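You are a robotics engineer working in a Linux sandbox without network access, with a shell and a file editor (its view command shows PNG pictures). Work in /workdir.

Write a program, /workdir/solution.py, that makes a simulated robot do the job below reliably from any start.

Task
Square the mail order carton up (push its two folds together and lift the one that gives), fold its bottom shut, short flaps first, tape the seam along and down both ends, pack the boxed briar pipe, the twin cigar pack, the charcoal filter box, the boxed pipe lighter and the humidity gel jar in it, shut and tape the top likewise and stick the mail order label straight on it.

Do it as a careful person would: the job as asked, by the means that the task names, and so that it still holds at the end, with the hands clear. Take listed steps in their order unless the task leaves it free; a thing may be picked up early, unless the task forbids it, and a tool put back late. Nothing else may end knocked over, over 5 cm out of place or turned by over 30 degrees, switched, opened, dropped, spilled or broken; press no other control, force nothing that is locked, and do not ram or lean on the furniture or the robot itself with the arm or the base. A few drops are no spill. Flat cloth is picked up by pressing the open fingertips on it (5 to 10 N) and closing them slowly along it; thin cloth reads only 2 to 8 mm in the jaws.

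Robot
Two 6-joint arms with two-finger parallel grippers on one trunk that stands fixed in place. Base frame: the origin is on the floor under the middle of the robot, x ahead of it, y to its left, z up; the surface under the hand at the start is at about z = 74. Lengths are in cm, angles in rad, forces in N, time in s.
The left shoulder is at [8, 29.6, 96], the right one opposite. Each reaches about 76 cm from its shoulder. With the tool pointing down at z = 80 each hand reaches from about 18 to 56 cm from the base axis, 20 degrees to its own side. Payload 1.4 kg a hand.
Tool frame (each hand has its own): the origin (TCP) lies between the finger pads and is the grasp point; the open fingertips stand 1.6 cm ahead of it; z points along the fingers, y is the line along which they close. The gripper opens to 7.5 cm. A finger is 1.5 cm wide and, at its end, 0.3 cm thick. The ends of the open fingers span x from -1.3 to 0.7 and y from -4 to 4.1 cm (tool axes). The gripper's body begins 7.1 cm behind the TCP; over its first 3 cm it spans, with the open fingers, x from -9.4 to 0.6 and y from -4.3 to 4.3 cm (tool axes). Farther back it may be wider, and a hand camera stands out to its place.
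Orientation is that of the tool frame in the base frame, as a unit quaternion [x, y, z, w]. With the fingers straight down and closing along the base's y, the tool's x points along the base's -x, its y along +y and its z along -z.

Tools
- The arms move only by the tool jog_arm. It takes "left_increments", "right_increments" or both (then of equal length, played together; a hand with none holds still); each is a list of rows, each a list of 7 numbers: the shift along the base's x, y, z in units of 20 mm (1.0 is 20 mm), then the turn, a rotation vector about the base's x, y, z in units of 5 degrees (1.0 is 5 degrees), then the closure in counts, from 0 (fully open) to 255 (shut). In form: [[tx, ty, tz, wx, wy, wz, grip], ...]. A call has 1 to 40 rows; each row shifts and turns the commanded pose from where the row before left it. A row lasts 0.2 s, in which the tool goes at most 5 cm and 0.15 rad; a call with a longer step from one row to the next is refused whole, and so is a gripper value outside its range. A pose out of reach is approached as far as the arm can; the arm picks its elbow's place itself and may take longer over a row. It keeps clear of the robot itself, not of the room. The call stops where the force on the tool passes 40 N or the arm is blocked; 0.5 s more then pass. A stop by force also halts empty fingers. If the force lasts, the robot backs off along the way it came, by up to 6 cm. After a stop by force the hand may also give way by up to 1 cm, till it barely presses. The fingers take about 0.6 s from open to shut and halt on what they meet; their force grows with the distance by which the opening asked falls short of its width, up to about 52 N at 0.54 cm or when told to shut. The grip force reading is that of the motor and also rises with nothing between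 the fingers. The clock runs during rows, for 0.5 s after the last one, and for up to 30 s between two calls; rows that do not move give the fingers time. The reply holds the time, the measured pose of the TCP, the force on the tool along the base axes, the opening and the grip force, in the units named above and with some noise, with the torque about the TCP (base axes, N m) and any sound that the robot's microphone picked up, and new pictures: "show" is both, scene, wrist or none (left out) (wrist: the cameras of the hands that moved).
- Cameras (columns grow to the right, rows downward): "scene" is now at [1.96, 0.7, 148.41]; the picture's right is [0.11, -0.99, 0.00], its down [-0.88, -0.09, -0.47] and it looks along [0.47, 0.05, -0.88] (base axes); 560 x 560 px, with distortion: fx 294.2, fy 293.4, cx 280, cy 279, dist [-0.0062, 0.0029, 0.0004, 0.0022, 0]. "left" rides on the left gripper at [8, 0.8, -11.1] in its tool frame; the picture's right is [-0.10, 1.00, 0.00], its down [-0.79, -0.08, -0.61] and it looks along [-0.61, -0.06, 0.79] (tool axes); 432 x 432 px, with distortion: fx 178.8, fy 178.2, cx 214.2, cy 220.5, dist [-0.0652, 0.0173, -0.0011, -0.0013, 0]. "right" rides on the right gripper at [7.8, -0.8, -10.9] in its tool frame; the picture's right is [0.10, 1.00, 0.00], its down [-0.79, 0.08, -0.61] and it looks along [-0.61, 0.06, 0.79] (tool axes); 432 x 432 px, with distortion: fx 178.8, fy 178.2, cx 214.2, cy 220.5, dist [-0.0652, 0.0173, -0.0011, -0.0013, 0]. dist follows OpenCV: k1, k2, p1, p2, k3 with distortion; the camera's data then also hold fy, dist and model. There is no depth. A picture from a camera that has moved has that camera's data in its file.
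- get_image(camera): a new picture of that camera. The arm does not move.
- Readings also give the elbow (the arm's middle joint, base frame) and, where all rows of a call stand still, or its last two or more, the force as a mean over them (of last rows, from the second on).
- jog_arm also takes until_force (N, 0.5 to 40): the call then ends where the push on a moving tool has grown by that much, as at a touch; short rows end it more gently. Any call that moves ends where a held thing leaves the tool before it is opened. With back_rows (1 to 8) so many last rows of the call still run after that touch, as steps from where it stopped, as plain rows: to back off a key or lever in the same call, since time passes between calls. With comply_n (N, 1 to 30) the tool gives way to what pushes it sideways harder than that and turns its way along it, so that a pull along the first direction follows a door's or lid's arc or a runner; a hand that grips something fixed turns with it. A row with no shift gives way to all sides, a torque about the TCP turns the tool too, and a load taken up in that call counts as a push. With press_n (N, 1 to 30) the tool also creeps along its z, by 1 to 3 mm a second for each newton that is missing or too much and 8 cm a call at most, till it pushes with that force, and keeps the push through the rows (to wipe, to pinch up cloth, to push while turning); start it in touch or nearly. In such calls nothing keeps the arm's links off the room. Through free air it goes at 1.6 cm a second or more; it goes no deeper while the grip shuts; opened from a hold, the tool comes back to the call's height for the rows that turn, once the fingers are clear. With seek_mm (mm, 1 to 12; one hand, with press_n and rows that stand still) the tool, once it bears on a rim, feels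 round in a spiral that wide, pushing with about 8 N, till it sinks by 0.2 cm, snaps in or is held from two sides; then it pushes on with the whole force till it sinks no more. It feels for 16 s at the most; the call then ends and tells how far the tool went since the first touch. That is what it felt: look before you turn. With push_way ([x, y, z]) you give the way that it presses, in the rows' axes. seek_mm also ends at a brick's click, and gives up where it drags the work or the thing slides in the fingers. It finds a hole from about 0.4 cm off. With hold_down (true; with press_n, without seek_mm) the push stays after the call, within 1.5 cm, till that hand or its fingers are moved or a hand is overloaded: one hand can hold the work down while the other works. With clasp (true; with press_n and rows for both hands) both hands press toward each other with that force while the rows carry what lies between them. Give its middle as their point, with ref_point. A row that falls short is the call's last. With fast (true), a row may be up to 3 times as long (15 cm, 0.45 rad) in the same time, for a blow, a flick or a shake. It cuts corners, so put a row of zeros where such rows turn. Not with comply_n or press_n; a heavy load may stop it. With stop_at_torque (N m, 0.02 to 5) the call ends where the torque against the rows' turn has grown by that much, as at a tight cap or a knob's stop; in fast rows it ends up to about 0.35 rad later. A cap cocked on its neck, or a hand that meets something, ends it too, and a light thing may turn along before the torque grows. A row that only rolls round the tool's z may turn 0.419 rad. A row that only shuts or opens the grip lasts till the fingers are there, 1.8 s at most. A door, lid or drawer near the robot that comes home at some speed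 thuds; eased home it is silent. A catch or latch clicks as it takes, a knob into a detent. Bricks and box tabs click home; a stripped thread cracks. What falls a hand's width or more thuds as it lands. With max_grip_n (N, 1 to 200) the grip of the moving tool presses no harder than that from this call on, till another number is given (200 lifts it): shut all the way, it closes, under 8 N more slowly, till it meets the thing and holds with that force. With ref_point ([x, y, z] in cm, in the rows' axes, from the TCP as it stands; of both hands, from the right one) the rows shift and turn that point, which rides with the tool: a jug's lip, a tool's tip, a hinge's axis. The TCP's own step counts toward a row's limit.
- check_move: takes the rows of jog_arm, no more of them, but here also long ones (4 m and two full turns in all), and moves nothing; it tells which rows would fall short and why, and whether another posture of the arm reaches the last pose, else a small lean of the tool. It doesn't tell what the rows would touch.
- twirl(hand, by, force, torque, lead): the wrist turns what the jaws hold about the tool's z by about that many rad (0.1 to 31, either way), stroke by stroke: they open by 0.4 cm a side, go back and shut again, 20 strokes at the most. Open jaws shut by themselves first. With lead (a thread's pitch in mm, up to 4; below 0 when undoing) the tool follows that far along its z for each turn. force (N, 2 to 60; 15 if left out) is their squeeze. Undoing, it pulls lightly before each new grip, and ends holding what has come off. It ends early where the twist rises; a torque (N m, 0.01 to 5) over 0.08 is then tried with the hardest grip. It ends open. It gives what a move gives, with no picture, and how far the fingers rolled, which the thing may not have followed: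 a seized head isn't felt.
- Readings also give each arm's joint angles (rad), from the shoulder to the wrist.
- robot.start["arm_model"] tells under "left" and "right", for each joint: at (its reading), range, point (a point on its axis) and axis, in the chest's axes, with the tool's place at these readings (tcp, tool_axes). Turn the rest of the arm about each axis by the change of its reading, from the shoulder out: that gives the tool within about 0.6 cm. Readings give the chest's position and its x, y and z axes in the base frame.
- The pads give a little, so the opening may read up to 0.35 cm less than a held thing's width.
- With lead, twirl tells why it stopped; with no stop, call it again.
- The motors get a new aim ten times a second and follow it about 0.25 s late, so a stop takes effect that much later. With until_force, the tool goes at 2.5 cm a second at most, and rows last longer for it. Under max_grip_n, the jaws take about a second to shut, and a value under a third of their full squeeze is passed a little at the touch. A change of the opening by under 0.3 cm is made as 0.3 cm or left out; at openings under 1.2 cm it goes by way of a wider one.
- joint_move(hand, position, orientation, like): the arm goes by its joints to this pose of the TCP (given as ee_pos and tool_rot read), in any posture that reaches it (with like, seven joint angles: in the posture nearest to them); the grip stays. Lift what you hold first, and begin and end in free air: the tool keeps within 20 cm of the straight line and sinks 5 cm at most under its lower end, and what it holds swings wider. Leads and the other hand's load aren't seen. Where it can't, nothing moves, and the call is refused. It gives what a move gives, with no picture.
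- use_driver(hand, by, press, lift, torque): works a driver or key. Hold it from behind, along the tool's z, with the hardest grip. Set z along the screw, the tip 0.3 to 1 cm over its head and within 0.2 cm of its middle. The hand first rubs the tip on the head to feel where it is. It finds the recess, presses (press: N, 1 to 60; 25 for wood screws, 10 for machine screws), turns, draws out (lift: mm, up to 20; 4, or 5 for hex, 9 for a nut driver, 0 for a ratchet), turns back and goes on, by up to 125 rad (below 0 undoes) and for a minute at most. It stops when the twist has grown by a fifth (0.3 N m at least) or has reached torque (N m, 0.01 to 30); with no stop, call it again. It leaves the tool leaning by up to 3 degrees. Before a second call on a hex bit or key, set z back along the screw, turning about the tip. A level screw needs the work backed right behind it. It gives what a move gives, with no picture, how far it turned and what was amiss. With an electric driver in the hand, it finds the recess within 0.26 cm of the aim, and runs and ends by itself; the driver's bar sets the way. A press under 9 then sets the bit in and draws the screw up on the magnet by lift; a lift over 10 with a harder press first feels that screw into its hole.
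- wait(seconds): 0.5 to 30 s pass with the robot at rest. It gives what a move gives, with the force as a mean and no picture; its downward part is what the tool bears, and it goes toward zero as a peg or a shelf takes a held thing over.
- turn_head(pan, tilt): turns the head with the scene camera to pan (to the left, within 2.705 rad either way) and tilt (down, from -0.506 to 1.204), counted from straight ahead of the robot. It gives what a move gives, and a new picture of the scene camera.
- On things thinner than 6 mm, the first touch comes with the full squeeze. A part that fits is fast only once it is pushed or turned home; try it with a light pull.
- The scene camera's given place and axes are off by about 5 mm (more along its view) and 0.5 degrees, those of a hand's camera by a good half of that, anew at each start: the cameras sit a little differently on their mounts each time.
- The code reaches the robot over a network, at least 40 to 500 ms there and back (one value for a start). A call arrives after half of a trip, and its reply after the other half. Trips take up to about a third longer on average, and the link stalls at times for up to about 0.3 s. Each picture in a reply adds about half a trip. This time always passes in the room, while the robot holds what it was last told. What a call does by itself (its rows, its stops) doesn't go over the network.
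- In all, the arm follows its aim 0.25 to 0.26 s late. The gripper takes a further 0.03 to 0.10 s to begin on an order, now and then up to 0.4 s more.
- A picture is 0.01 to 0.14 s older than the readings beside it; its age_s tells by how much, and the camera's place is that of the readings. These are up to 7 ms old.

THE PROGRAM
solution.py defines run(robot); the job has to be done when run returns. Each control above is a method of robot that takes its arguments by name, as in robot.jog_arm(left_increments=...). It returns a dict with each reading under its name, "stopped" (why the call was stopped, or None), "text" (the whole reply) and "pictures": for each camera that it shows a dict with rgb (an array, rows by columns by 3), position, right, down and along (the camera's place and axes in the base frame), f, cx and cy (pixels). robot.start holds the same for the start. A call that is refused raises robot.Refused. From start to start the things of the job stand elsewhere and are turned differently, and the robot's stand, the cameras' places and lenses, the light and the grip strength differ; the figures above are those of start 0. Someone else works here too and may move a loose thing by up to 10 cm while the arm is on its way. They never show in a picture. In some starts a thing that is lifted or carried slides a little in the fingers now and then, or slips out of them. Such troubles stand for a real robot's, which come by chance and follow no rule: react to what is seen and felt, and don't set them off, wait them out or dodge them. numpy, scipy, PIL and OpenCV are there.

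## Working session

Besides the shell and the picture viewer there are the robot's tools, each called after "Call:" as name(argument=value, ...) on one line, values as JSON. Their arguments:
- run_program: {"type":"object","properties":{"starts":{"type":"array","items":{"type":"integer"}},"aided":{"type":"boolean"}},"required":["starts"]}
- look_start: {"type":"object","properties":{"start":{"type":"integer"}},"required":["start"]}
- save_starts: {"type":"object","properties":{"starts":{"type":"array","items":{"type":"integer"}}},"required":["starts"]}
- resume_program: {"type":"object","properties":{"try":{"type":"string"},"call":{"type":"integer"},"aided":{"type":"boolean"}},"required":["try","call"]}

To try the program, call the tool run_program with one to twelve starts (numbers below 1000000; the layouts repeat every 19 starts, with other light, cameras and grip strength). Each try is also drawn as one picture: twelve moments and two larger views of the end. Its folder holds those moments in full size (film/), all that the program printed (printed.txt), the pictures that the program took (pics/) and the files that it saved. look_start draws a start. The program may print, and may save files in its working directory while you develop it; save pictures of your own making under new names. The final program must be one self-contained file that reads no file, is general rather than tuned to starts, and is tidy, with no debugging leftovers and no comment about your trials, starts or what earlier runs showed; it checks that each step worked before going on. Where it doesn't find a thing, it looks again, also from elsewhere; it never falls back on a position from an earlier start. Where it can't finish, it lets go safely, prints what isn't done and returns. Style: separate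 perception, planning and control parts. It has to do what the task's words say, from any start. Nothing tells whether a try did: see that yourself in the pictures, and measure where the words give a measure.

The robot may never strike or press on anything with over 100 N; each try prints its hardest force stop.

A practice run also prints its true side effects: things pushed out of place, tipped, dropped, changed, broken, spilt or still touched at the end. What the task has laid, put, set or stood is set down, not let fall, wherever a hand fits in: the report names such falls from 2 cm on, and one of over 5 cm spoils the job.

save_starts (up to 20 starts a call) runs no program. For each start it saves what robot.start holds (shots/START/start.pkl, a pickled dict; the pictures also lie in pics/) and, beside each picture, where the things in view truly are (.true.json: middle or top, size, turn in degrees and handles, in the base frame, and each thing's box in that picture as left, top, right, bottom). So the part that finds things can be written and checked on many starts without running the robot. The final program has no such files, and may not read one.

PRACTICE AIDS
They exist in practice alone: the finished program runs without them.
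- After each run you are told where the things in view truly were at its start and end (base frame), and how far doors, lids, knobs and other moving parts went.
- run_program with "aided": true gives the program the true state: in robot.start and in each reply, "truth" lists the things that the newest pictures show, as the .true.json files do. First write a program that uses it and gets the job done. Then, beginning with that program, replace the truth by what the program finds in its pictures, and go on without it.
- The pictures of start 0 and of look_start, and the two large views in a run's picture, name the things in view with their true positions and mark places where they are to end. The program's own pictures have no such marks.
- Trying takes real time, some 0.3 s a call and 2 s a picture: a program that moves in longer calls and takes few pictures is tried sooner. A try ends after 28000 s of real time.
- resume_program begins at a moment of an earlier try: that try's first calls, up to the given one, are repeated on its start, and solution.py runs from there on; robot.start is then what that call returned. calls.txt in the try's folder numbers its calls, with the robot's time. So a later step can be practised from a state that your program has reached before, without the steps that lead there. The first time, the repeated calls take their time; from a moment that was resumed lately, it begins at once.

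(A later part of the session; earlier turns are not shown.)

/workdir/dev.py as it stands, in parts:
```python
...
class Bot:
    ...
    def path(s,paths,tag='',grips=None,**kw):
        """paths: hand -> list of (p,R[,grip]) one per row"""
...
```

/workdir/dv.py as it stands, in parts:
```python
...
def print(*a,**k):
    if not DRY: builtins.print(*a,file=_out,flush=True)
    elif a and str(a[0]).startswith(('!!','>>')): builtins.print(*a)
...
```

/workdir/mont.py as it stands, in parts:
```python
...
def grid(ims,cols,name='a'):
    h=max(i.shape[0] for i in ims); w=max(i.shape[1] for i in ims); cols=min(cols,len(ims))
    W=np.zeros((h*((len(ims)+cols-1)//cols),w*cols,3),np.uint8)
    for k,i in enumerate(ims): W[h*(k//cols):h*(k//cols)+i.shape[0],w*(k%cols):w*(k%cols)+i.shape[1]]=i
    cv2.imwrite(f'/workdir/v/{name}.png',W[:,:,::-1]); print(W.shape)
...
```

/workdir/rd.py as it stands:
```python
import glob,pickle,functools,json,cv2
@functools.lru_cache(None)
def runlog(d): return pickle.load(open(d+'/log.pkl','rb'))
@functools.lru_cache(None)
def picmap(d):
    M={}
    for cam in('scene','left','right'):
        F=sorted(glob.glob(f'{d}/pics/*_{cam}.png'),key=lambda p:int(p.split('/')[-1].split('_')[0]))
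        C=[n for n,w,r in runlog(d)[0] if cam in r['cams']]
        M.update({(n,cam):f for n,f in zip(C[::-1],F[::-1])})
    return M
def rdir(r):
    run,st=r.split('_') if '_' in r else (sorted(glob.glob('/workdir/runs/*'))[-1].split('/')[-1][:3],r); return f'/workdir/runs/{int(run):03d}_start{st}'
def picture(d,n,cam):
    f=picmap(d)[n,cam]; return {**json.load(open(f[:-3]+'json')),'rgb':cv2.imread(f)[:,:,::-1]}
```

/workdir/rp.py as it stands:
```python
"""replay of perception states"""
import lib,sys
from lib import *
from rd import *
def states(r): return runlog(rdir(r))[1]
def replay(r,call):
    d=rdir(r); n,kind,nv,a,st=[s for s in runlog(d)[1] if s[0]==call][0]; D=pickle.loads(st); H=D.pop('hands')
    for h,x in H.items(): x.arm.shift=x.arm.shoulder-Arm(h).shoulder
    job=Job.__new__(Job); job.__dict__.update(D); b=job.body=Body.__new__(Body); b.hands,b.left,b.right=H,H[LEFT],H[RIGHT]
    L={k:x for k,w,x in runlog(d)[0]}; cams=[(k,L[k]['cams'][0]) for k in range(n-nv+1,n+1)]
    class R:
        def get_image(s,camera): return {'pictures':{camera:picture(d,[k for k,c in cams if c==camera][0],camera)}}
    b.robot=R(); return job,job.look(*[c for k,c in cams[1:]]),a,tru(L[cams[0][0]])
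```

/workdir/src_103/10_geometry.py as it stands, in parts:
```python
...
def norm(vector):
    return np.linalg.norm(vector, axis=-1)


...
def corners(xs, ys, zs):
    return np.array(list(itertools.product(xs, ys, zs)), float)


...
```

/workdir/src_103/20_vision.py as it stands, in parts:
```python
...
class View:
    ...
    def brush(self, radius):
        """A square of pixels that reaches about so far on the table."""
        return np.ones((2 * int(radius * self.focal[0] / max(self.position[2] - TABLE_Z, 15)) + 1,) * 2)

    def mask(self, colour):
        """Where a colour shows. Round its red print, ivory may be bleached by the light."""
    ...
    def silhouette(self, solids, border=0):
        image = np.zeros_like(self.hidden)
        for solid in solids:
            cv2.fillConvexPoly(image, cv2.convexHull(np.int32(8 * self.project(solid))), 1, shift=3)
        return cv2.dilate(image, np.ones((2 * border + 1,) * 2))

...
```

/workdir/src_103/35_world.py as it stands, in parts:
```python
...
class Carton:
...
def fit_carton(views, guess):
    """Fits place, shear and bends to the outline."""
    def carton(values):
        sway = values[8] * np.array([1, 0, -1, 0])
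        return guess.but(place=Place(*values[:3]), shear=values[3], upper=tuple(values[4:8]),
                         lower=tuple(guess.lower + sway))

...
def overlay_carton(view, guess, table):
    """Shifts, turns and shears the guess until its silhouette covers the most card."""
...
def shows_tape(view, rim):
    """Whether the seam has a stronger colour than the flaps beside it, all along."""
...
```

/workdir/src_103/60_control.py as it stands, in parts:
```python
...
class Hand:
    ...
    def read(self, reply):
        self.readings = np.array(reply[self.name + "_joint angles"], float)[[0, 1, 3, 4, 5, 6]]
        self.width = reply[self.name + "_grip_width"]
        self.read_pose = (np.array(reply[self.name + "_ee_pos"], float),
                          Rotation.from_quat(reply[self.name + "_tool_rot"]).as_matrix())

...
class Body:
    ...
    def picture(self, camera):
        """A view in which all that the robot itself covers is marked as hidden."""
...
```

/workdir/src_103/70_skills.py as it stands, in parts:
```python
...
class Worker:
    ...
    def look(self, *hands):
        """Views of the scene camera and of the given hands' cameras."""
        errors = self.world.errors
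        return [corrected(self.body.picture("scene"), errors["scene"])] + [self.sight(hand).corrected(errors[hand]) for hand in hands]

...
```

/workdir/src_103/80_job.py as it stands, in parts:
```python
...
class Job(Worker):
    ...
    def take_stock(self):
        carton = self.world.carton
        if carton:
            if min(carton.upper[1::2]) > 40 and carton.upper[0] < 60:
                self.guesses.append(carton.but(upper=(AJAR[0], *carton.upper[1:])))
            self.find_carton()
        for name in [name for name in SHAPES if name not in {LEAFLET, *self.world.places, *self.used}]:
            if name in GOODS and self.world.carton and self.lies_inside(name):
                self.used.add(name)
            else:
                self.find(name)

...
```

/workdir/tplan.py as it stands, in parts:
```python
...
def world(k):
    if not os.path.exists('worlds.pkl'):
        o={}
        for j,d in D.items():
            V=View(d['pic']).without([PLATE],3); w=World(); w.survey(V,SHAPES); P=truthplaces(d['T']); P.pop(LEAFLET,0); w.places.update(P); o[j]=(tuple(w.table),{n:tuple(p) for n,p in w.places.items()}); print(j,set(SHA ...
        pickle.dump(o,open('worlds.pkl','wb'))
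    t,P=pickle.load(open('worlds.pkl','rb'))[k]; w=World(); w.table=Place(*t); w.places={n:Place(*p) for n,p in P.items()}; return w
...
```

View /workdir/v/a.png

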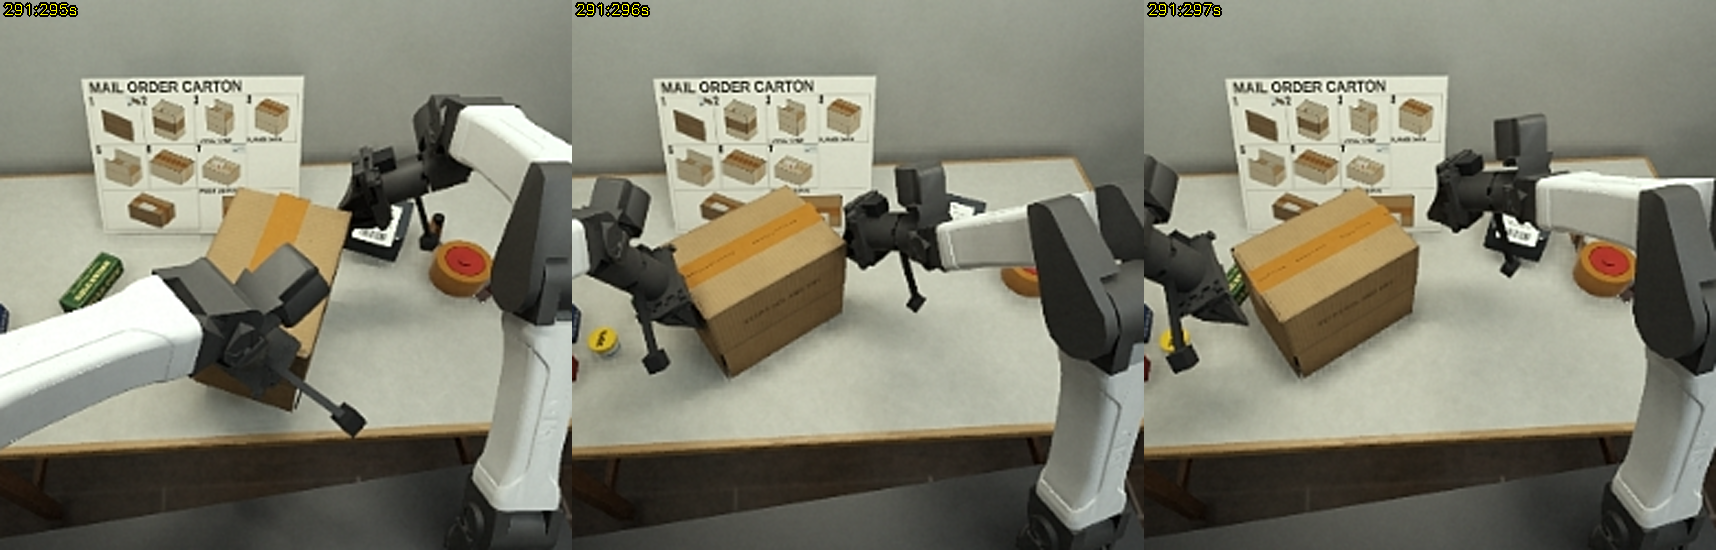

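```bash
cd /workdir; export OMP_NUM_THREADS=1; cat > t.py <<'E'
from rp import *
import os
from multiprocessing import Pool
R=[os.path.basename(d).replace('_start','_') for d in sorted(glob.glob('runs/10[123]_*'))]
def one(r):
    W={n:w for n,w,x in runlog(rdir(r))[0]}
    for s in states(r):
        if s[1]=='carton' and W[s[0]].startswith('lay_down387'):
            job,views,a,T=replay(r,s[0]); w=job.world; c=w.carton; up=a[-1][0].but(place=c.place.sub(5.9))
            f=lambda g:max(fit_carton(views,g),fit_carton(views,overlay_carton(views[0],g,w.table)),key=lambda x:x[0])
            l,u=f(c),f(up)
            return f'{r} {l[0]:.2f} {u[0]:.2f} {int(shows_tape(views[0],u[1].rim))}'
with Pool(2) as P: print(*P.map(one,R),sep=' | ')
E
python3 t.py; cat > t2.py <<'E'
from rp import *
import os
# area of each good's colour seen through the mouth, before and after it is packed
def area(view,name,carton,inset):
    mouth=view.silhouette(carton.rim.put([corners((1-WIDTH/2,WIDTH/2-1),(1-LENGTH/2,LENGTH/2-1),(FLAP,))]))
    if inset: mouth=mouth*view.silhouette(carton.rim.put([corners((.5-WIDTH/2,WIDTH/2-.5),(.5-LENGTH/2,LENGTH/2-.5),(0,))]))
    m=(view.mask(SHAPES[name].colour)*mouth*(1-view.hidden))
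    return m.sum()*(norm(view.position-carton.place.at())/view.focal[0])**2,m
job,views,a,T=replay('103_284',269); d=rdir('103_284'); L={k:x for k,w,x in runlog(d)[0]}
for h,H in job.body.hands.items(): H.read(L[270])
class Rb:
    def get_image(s,camera): return {'pictures':{camera:picture(d,271 if camera=='scene' else 272,camera)}}
job.body.robot=Rb(); ims=[]
for v in job.look(LEFT):
    print([(n,round(area(v,n,job.world.carton,0)[0],1),round(area(v,n,job.world.carton,1)[0],1)) for n in SLOTS])
    im=np.clip(v.rgb*200,0,255).astype(np.uint8); im[area(v,CIGARS,job.world.carton,0)[1]>0]=(255,0,255); ims.append(im)
grid(ims,2)
E
python3 t2.py
```

```text
101_252 0.98 0.82 0 | 101_253 0.91 0.78 0 | 101_254 0.98 0.79 0 | 101_255 0.98 0.80 0 | 101_256 0.95 0.71 0 | 101_257 0.96 0.80 0 | 101_258 0.97 0.73 0 | 101_259 0.97 0.72 0 | 101_260 0.99 0.74 0 | 101_261 0.90 0.74 0 | 101_262 0.98 0.82 0 | 101_263 0.96 0.75 0 | 102_264 0.98 0.72 0 | 102_265 0.97 0.73 0 | 102_266 0.94 0.67 0 | 102_267 0.94 0.67 0 | 102_268 0.96 0.81 0 | 102_269 0.94 0.81 0 | 102_270 0.96 0.71 0 | 102_273 0.99 0.82 0 | 102_275 0.97 0.75 0 | 102_276 0.96 0.81 0 | 102_277 0.98 0.77 0 | 102_279 0.97 0.72 0 | 103_280 0.95 0.78 0 | 103_281 0.94 0.82 0 | 103_282 0.94 0.67 0 | 103_283 0.99 0.73 0 | 103_284 0.98 0.77 0 | 103_285 0.93 0.55 0 | 103_287 0.96 0.80 0 | 103_291 0.77 0.82 1 | None | 103_294 0.95 0.76 0 | 103_295 0.97 0.76 0 | 103_296 0.98 0.68 0
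[('pipe box', np.float64(0.0), np.float64(0.0)), ('cigar pack', np.float64(0.1), np.float64(0.1)), ('filter box', np.float64(0.0), np.float64(0.0)), ('lighter box', np.float64(0.0), np.float64(0.0)), ('gel jar', np.float64(0.0), np.float64(0.0))]
[('pipe box', np.float64(124.6), np.float64(124.6)), ('cigar pack', np.float64(58.5), np.float64(46.2)), ('filter box', np.float64(0.0), np.float64(0.0)), ('lighter box', np.float64(0.0), np.float64(0.0)), ('gel jar', np.float64(0.0), np.float64(0.0))]
(560, 1120, 3)
```

View /workdir/v/a.png

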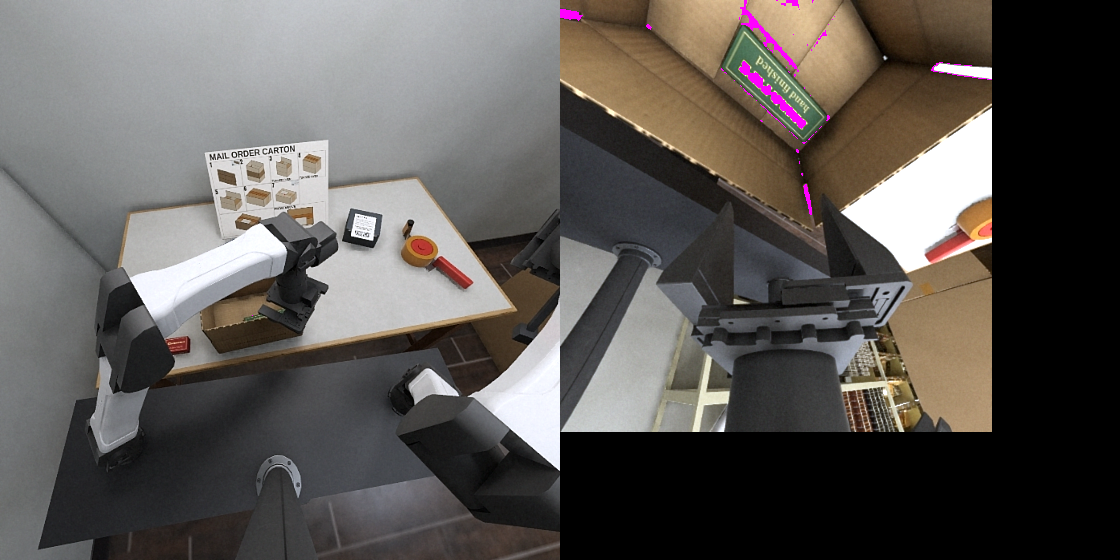

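```bash
cd /workdir; export OMP_NUM_THREADS=1; cat > tins.py <<'E'
from rp import *
import os
from multiprocessing import Pool
R=[os.path.basename(d).replace('_start','_') for d in sorted(glob.glob('runs/10[23]_*'))]
def area(view,name,carton,rad):
    mouth=view.silhouette(carton.rim.put([corners((1-WIDTH/2,WIDTH/2-1),(1-LENGTH/2,LENGTH/2-1),(FLAP,))]))
    m=(view.mask(SHAPES[name].colour)*mouth*(1-view.hidden))
    if rad==-1: m=view.mask('red')*mouth*(1-view.hidden)*cv2.dilate(m,view.brush(0.5))
    else: m=cv2.morphologyEx(m,cv2.MORPH_OPEN,view.brush(rad))
    return m.sum()*(norm(view.position-carton.place.at())/view.focal[0])**2
def one(r):
    d=rdir(r); log=runlog(d)[0]; L={k:x for k,w,x in log}; out=[]; k=0
    for n,w,x in log:
        if (w.startswith('pack404') or w.startswith('lies_ins')) and x['cams']==['scene']:
            s=[s for s in states(r) if s[0]<n and s[1]=='carton'][-1]; job=replay(r,s[0])[0]
            for H in job.body.hands.values(): H.read(L[n-1])
            class Rb:
                def get_image(s,camera): return {'pictures':{camera:picture(d,n if camera=='scene' else n+1,camera)}}
            job.body.robot=Rb(); V=job.look(LEFT); used=set(job.used)-{FLAT}
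            cur=[g for g in SLOTS if g not in used][0]
            if w.startswith('pack'): used.add(cur)
            if r=='103_284': used.discard(CIGARS)
            for g in SLOTS:
                if g==cur or g not in used: out.append((g,g in used,r,n,[max(area(v,g,job.world.carton,rad) for v in V) for rad in (0,0.5,0.9,-1)],LIGHTER in used))
    return out
with Pool(2) as P: res=sum(P.map(one,R),[])
for g in SLOTS:
    for inside in (True,False):
        X=[x for x in res if x[0]==g and x[1]==inside and not(g==CIGARS and x[5])]; A=np.array([x[4] for x in X]); print(g,inside,len(A),np.sort(A,0)[:3].T.round().tolist() if inside else np.sort(A,0)[-3:].T.round().tolist())
E
python3 tins.py
```

```text
pipe box True 22 [[28.0, 45.0, 48.0], [18.0, 33.0, 34.0], [13.0, 14.0, 16.0], [0.0, 0.0, 0.0]]
pipe box False 0 []
cigar pack True 21 [[84.0, 112.0, 114.0], [74.0, 95.0, 97.0], [74.0, 92.0, 93.0], [1.0, 1.0, 1.0]]
cigar pack False 24 [[59.0, 96.0, 180.0], [35.0, 77.0, 169.0], [0.0, 38.0, 140.0], [0.0, 0.0, 0.0]]
filter box True 22 [[51.0, 52.0, 54.0], [50.0, 52.0, 54.0], [38.0, 42.0, 42.0], [0.0, 0.0, 0.0]]
filter box False 44 [[0.0, 0.0, 0.0], [0.0, 0.0, 0.0], [0.0, 0.0, 0.0], [0.0, 0.0, 0.0]]
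lighter box True 22 [[50.0, 52.0, 53.0], [49.0, 52.0, 53.0], [36.0, 51.0, 52.0], [50.0, 52.0, 53.0]]
lighter box False 67 [[10.0, 10.0, 11.0], [3.0, 3.0, 3.0], [0.0, 0.0, 0.0], [10.0, 10.0, 11.0]]
gel jar True 22 [[13.0, 28.0, 33.0], [13.0, 28.0, 33.0], [13.0, 27.0, 32.0], [0.0, 0.0, 0.0]]
gel jar False 90 [[3.0, 3.0, 34.0], [0.0, 1.0, 29.0], [0.0, 0.0, 23.0], [0.0, 0.0, 0.0]]
```

```bash
cd /workdir && wc -l src/*.py && cat src/80_job.py | sed -n 1,420p
```

```text
   156 src/10_geometry.py
   168 src/15_arm.py
   244 src/20_vision.py
   200 src/25_things.py
    76 src/30_calibration.py
   192 src/35_world.py
   195 src/40_planning.py
   350 src/45_gestures.py
   266 src/50_layout.py
   241 src/60_control.py
   248 src/70_skills.py
   474 src/80_job.py
  2810 total

# ======================================================================================
# The job
# ======================================================================================

class Job(Worker):
    def __init__(self, robot):
        super().__init__(robot)
        self.layout = self.gun_rest = self.label_style = None
        self.used, self.roll_levels = set(), []

    def steps(self):
        """The job's parts, each with the steps that it takes."""
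        step = functools.partial
        folds = self.fold_left_flap, self.fold_right_flap, self.fold_near_flap, self.fold_far_flap
        return {"look round": [self.get_ready], "make room": [self.lay_out, *[self.make_room] * 2],
                "square the carton up": [self.bring_to_opening, self.square_up],
                "fold the bottom shut": [step(fold, BOTTOM) for fold in (self.stand_up, *folds)],
                "tape the bottom": [step(self.tape, BOTTOM)],
                "turn the carton over": [self.lay_down, step(self.stand_up, TOP)],
                **{f"pack the {name}": [step(self.pack, name)] for name in SLOTS},
                "fold the top shut": [step(fold, TOP) for fold in folds], "tape the top": [step(self.tape, TOP)],
                "stick the label on": [self.peel_label, self.stick_label, self.check_label],
                "put the tape gun back": [self.return_gun]}

    def attempt(self, step):
        """Tries a step up to five times; after trouble it lets go and looks what is where."""
        self.doubts.clear()
        for tries_left in reversed(range(5)):
            self.chosen.clear()
            try:
                return step()
            except Trouble as trouble:
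                print(f"Trouble: {trouble}.")
                self.doubts.update(self.chosen.values())
                self.let_go()
                if not tries_left:
                    raise
                self.take_stock()

    def take_stock(self):
        carton = self.world.carton
        if carton:
            if min(carton.upper[1::2]) > 40 and carton.upper[0] < 60:
                self.guesses.append(carton.but(upper=(AJAR[0], *carton.upper[1:])))
            self.find_carton()
        for name in [name for name in SHAPES if name not in {LEAFLET, *self.world.places, *self.used}]:
            if name in GOODS and self.world.carton and self.lies_inside(name):
                self.used.add(name)
            else:
                self.find(name)

    def lies_inside(self, name):
        return any(shows_inside(view, name, self.world.carton) for view in self.look_from_above(self.rim()))

    def note(self, **changes):
        self.world.carton = self.world.carton.but(**changes)

    def lay_out(self):
        self.layout, self.gun_rest = Layout(self.world, self.arms), self.world.places[GUN]

    def make_room(self):
        for name in sorted(GOODS, key=lambda name: norm(self.world.places[name].at() - self.arms[LEFT].shoulder)):
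            if not (self.layout.is_aside(name) and self.layout.is_handy(name)):
                self.stage(name)

    def stage(self, name):
        """Brings a good into the left hand's reach, and then to a better spot."""
        for _ in range(4):
            if self.layout.is_in_reach(name):
                break
            plan = self.layout.plan_handover(name)
            if plan:
                self.shift(name, *plan)
                self.park(*SIDE)
                break
            self.draw_nearer(name)
        plan = self.layout.plan_staging(name)
        if plan:
            self.shift(name, *plan)
            self.park(*SIDE)
            self.find(name)

    def draw_nearer(self, name):
        gesture, toward = self.layout.plan_rake(name)
        way, = self.approach(name, lambda: replace(self.world.places[name], yaw=toward.yaw), gesture)
        self.body.move(**{gesture.hand: way["enter"]}, speed=6)
        self.body.settle(gesture.hand)
        self.body.move(**{gesture.hand: way["draw"] + way["leave"]}, speed=5)
        self.park(*SIDE)
        self.find(name)

    def bring_to_opening(self):
        place = self.layout.opening
        if not self.world.places[FLAT].is_near(place, 2.5, 6):
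            self.drag_to(FLAT, lambda: self.world.places[FLAT], place)
            self.world.places[FLAT] = place
            self.park(*SIDE)
            self.find(FLAT)
            expect(self.world.places[FLAT].is_near(place, 2.5, 6), "the flat carton is not in its place")

    def finger_span(self):
        return norm(self.body.left.pose().point - self.body.right.pose().point)

    def square_up(self):
        if self.world.carton and self.world.carton.shear < 8:
            self.world.places[FLAT], self.world.carton = self.world.carton.place, None
        if self.world.carton:
            left, right = self.approach(CARTON, lambda: self.world.carton.place, *(
                push_fold(hand, round(self.world.carton.shear)).only("enter", "land", "open") for hand in SIDE))
            self.body.move(left["enter"] + left["land"], right["enter"] + right["land"], speed=5)
        else:
            self.bring_to_opening()
            left, right = self.crack_folds()
            self.world.carton = Carton(left.place, lying=True, shear=20)
            self.used.add(FLAT)
        self.guesses = [self.world.carton.but(shear=OPENED_SHEAR)]
        self.body.move(left["crack"][-1:] + left["open"], right["crack"][-1:] + right["open"], speed=7, hold=10)
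        self.body.move(left["leave"], right["leave"], speed=6)
        self.note(shear=OPENED_SHEAR)
        self.guesses = [self.world.carton.but(shear=20)]
        self.find_carton()
        expect(self.world.carton.shear > 38, "the carton has not opened")

    def crack_folds(self):
        """Pushes the folds together, harder each time, until the right one gives and rises."""
        left, right = self.approach(FLAT, lambda: self.world.places[FLAT], *(
            push_fold(hand).only("enter", "land", "brace", "open") for hand in SIDE))
        self.body.move(left["enter"], right["enter"], speed=5)
        self.body.settle(*SIDE)
        self.body.move(left["land"], right["land"], speed=5)
        del self.world.places[FLAT]
        for push_left, push_right, hold in zip(left["push"], right["push"], itertools.count(4, 6)):
            self.expect_folds_held()
            self.body.move(left["brace"] + [push_left], right["brace"] + [push_right], hold=hold)
            self.expect_folds_held()
            self.body.move(left["crack"], right["crack"], speed=6, hold=2)
            if self.finger_span() < LENGTH + WIDTH - 1.7:
                return left, right
        self.body.move(left["land"][::-1], right["land"][::-1], speed=5)
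        raise Trouble("the folds did not give")

    def expect_folds_held(self):
        expect(self.finger_span() > LENGTH + WIDTH - 3, "the fingers have slid over the folds")

    def stand_up(self, end):
        """Swings the lying carton up by a flap."""
        carton, target, hand = self.world.carton, self.layout.setting[end], self.body.right
        if not carton.lying:
            return
        start, = self.approach(CARTON, lambda: flap_lift(self.world.carton)[1], self.layout.lift_to_setting(carton, end))
        self.body.move(right=start["enter"], speed=6)
        self.body.move(right=start["hook"], speed=4, hold=3)
        self.body.move(right=start["raise"], speed=6, hold=3)
        expect(0.1 < hand.width < 1, "the flap is not in the fingers")
        parts = np.linspace(0, 1, len(start["swing"]))
        ways = [start.at(start.place.toward(target.sub(flap_lift(carton)[2]), part)) for part in parts]
        middle = carton.under(target).place
        hand.cargo = Cargo.of([], ways[-1]["set"][-1], CARTON_WEIGHT, middle.at(up=carton.height - WALL / 2))
        self.guesses = [carton.but(place=middle, lying=lying) for lying in (False, True)]
        self.body.move(right=[way["swing"][k] for k, way in enumerate(ways)], speed=8)
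        hand.cargo = Cargo()
        self.body.move(right=ways[-1]["set"], speed=5)
        for _ in range(3):
            leaning = hand.miss @ target.axes[0]
            if abs(leaning) > 0.35:
                self.body.move(right=hand.aim.moved(2.5 * leaning * target.axes[0]), speed=5)
                middle = middle.sub(2.5 * leaning)
        self.note(place=middle, lying=False)
        self.guesses, self.pinched[RIGHT] = [], hold_far_flap().way(start.style, self.rim())
        self.release(RIGHT)
        self.find_carton()

    def glide(self, hand, place):
        """Draws the carton to another place by the flap that a hand holds."""
        way = self.pinched[hand]
        rim = replace(place, z=way.place.z)
        aims = way.gliding("rest", rim)
        self.body.move(**{hand: [aim.but(force=2.5 * Z) for aim in aims] + aims[-1:]}, speed=6)
        self.world.carton, self.pinched[hand] = self.world.carton.under(place), way.at(rim)

    def push_against_hold(self, hand, aims, **options):
        """Moves a hand, while the other one, which holds the carton, takes up its push."""
        holder = self.other(hand)
        self.body.move(**{hand: aims, holder.name: [holder.aim.but(force=holder.aim.force * Z - aim.force * (0.8, 0.8, 0))
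                                                    for aim in aims]}, **options)

    def push_flap(self, gesture):
        """Goes on as the flap gives, and pushes harder where it rubs."""
        hand, holder = self.body.hands[gesture.hand], self.other(gesture.hand)
        way, = self.approach(CARTON, self.rim, gesture)
        self.body.move(**{hand.name: way["enter"]}, speed=7)
        for aim in way["fold"]:
            for more in (0, 3, 6):
                self.push_against_hold(hand.name, [aim.but(force=aim.force + more * unit(aim.force))], speed=5)
                lag = (holder.miss * (1, 1, 0) - hand.miss) @ unit(aim.force)
                if lag < 1.2:
                    break
            if lag > 3:
                break
        self.push_against_hold(hand.name, way["leave"] if lag < 3 else way["leave"][-1:])
        expect(lag < 2, "a flap did not fold")

    def move_open_carton(self, place, leeway=5):
        if place and not self.world.carton.place.is_near(place, leeway, 4 * leeway):
            self.pinch(self.layout.hold_for_gliding(place))
            self.guesses = [self.world.carton]
            self.glide(RIGHT, place)
            self.release(RIGHT)
            self.find_carton()

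    def fold_left_flap(self, end):
        """The first flap also holds the walls square."""
        place = self.layout.folding[end]
        self.move_open_carton(self.layout.plan_squaring(end), leeway=0)
        self.pinch(self.layout.hold_for_gliding(place, upright=True))
        self.guesses = [self.world.carton]
        self.push_flap(fold_short_flap(LEFT, DEEPEST_FOLD[end], min(self.world.carton.shear, 90)))
        self.note(shear=88, upper=(0, 0, 0, SPRING_BACK * DEEPEST_FOLD[end]))
        self.glide(RIGHT, place)
        expect(self.see_carton(), "the carton is not square")

    def near_flap_pinch(self):
        return pinch_near_flap(max(round(self.world.carton.upper[0]), 0))

    def hold_near_flap(self):
        return self.pinch(self.near_flap_pinch())

    def fold_right_flap(self, end):
        self.hold_near_flap()
        self.release(RIGHT)
        self.push_flap(fold_short_flap(RIGHT, DEEPEST_FOLD[end]))
        self.note(upper=(0, SPRING_BACK * DEEPEST_FOLD[end]) * 2)

    def fold_near_flap(self, end):
        """The right hand holds the short flaps down until the near flap lies over them."""
        pinch = self.hold_near_flap()
        bridge, = self.approach(CARTON, self.rim, bridge_short_flaps())
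        self.body.move(right=bridge["enter"] + bridge["press"], speed=5)
        self.body.move(pinch["half"], speed=5)
        folded = norm(self.body.left.miss) < 2.5
        self.body.move(right=bridge["leave"], speed=8)
        expect(folded, f"the near {end} flap did not fold")
        self.body.move(pinch["fold"], speed=5)
        self.note(upper=(50, 86, 0, 86))

    def fold_far_flap(self, end):
        self.body.move(self.hold_near_flap()["fold"][-1], speed=5)
        self.push_flap(draw_far_flap())
        self.note(upper=AJAR)
        self.park(RIGHT)
        self.bring_to_taping(end)
        expect(min(self.world.carton.upper) > 25, "the long flaps are not folded")

    def bring_to_taping(self, end):
        carton, place = self.world.carton, self.layout.taping[end].sub(*PRESSING_OFFSET[end])
        astray = carton.upper[0] < 60 and not carton.place.is_near(place, 3.5, 7)
        if LEFT in self.pinched or astray and self.rate(self.near_flap_pinch(), self.rim()).min() < HOPELESS:
            self.body.move(self.hold_near_flap()["rest"], speed=5)
            self.glide(LEFT, place)
            self.release(LEFT)
            self.find_carton()
        elif carton.upper[0] >= 60 and not carton.place.is_near(self.layout.taping[end], 3.5, 7):
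            self.slide(self.layout.taping[end])

    def slide(self, place):
        """Takes the shut carton to another place."""
        self.drag_to(CARTON, self.rim, self.world.carton.but(place=place).rim)
        self.guesses = [self.world.carton]
        self.note(place=place)
        self.find_carton()

    def fetch_gun(self):
        self.find(GUN)
        if self.rate(take_gun(True), self.world.places[GUN], GUN).min() > 0.6:
            plan = self.layout.plan_gun_turn()
            if plan:
                self.shift(GUN, *plan)
        self.take_hold(GUN, take_gun(True))
        self.roll_levels = [self.see_roll()]
        self.lift(RIGHT)

    def see_roll(self):
        return roll_level(self.body.picture(RIGHT), *self.body.right.read_pose, gun_grip())

    def seam(self):
        """The rim's frame, shifted by as much as the gun's head lies beside its usual place in the hand."""
        grip, head = gun_grip(), self.body.right.cargo.boxes[-1].mean(0)
        sag = SAG_LEVER * np.nan_to_num(self.roll_levels[0] - self.roll_levels[-1])
        return self.rim().sub((grip.tcp + grip.axes @ head - ROLLER)[2] - sag)

    def hold_shut(self):
        press, = self.approach(CARTON, self.rim, beside_tape_gun(press_long_flaps(), self.arms, self.rim()))
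        self.body.move(press["enter"], speed=6)
        for aim in press["press"]:
            self.body.move(aim, speed=3)
            if self.body.left.miss[2] > 1.2:
                self.body.move([aim.moved(slide * press.place.axes[1]) for slide in (2.5, -2.5, 0)], speed=4)
        expect(abs(self.body.left.miss[2]) < 1.5, "the long flaps are not held shut")
        self.note(upper=CLOSED)
        return press

    def roll_tape(self, way, *parts):
        """Runs the gun on. Tape has to be heard coming off the roll."""
        rips = self.body.heard.count("rip")
        for part in parts:
            self.body.move(right=way[part], speed=4)
        expect(self.body.heard.count("rip") > rips, "the tape does not stick")

    def start_tape(self):
        """Sticks the tape's end on the right wall and rolls up to the edge. Gives the gun's way."""
        way, = self.approach(CARTON, self.seam, run_tape().only("enter"))
        self.roll_levels.append(self.see_roll())
        way = way.at(self.seam())
        try:
            self.roll_tape(way, "enter", "first wall")
        except Trouble:
            self.body.move(right=way["enter"][0], speed=4)
            raise
        self.body.heard = self.body.heard[self.body.heard.rfind("rip"):]
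        return way

    def is_tape_cut(self):
        return "rip" not in self.body.heard.split("snap")[-1]

    def cut_tape(self, way):
        """Tilts the blade into the tape; again and farther in if the carton has given way."""
        for inward in (0, 1, 2):
            self.body.move(right=way.at(way.place.sub(left=-inward))["cut"], speed=4)
            if self.is_tape_cut():
                break
        self.body.move(right=way["leave"], speed=4)

    def set_down(self, hand, spot=None):
        """Tape that still ties the gun to the carton is first torn over the carton's edge."""
        if not self.is_tape_cut():
            with contextlib.suppress(Trouble):
                way, = self.approach(CARTON, self.rim, run_tape().only("enter"))
                self.body.move(right=way["enter"] + way["enter"][:1], speed=4)
            self.body.heard = ""
        super().set_down(hand, spot)

    def mount_edge(self, way):
        """Sets the roller on the top just past the wall, which it has felt; farther in if it slides off."""
        wall = way.place.sub(left=max(self.body.right.miss @ way.place.axes[1] - 0.4, 0))
        for inward in (0, 1.5, 3):
            self.body.move(right=way.at(wall)["first edge"] + way.at(wall.sub(left=inward))["landing"], speed=4)
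            if self.body.right.miss[2] > -1.4:
                break

    def tape(self, end):
        self.bring_to_taping(end)
        self.fetch_gun()
        press = self.hold_shut()
        way = self.start_tape()
        self.mount_edge(way)
        self.roll_tape(way, "first half")
        self.body.move(press["leave"])
        steady, = self.approach(CARTON, self.rim, beside_tape_gun(steady_carton(), self.arms, self.rim()))
        way = way.at(self.seam().sub(SEAM_DRIFT[end]))
        self.roll_tape(way, "second half")
        self.body.move(steady["press"], speed=5)
        self.body.move(right=way["second edge"], speed=4)
        rips = self.body.heard.count("rip")
        self.body.move(right=way["second wall"], speed=4)
        self.cut_tape(way)
        in_one_piece = self.body.heard.split("snap")[0].count("rip") > rips and self.is_tape_cut()
        self.body.move(steady["leave"])
        self.park(LEFT)
        self.set_down(RIGHT)
        self.find_carton()
        expect(in_one_piece and min(self.world.carton.upper) > 75 and shows_tape(*self.look(), self.rim()),
               f"the {end} is not taped from end to end")

    def lay_down(self):
        """Lets the carton swing onto its side."""
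        if self.world.carton.lying:
            return
        place = self.layout.lying
        left, right = self.approach(CARTON, lambda: self.world.carton.place, *(
            tongs(hand).only("enter", costs=tongs(hand).only("lower").rate(self.arms[hand], place)) for hand in SIDE))
        self.body.move(left["enter"] + left["lift"], right["enter"] + right["lift"], speed=6)
        left, right = left.at(place), right.at(place)
        self.guesses, self.world.carton = [self.world.carton], Carton(place, lying=True, lower=CLOSED)
        self.body.move(left["lower"], right["lower"], speed=6)
        self.body.move(left["leave"], right["leave"], speed=6)
        self.find_carton()
        expect(self.world.carton.lying, "the carton does not lie on its side")

    def pack(self, name):
        if name in self.used:
            return
        if not self.layout.is_in_reach(name):
            self.move_open_carton(self.layout.folding[TOP])
        if not self.layout.is_handy(name):
            self.stage(name)
        self.move_open_carton(self.layout.setting[TOP])
        gesture, turns = packing_grasp(name, self.arms[LEFT], self.world.carton)
        self.take_hold(name, gesture)
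        style = self.lift(LEFT)
        way, = self.approach(CARTON, lambda: self.world.carton.place.sub(*SLOTS[name]).sub(yaw=turns[style]),
                             gesture.in_style(style).only("carry"))
        self.put(LEFT, way["set"])
        expect(any(shows_inside(view, name, self.world.carton) for view in self.look(LEFT)), f"the {name} is not seen in the carton")
        self.used.add(name)
        self.find_carton()

    def label_spot(self):
        return self.rim().sub(*LABEL_SPOT)

    def label_supply(self):
        return self.world.places[FEEDER].sub(up=FEEDER_HEIGHT)

    def peel_label(self):
        if self.label_style is not None and not shows_label(*self.look(), self.label_supply()):
            return
        self.find(FEEDER)
        peeling, supply = carry_label().only("enter", "peel"), self.label_supply()
        for _ in range(4):
            place = self.layout.plan_labelling(peeling.rate(self.arms[RIGHT], supply, self.world.obstacles((FEEDER,))))
```

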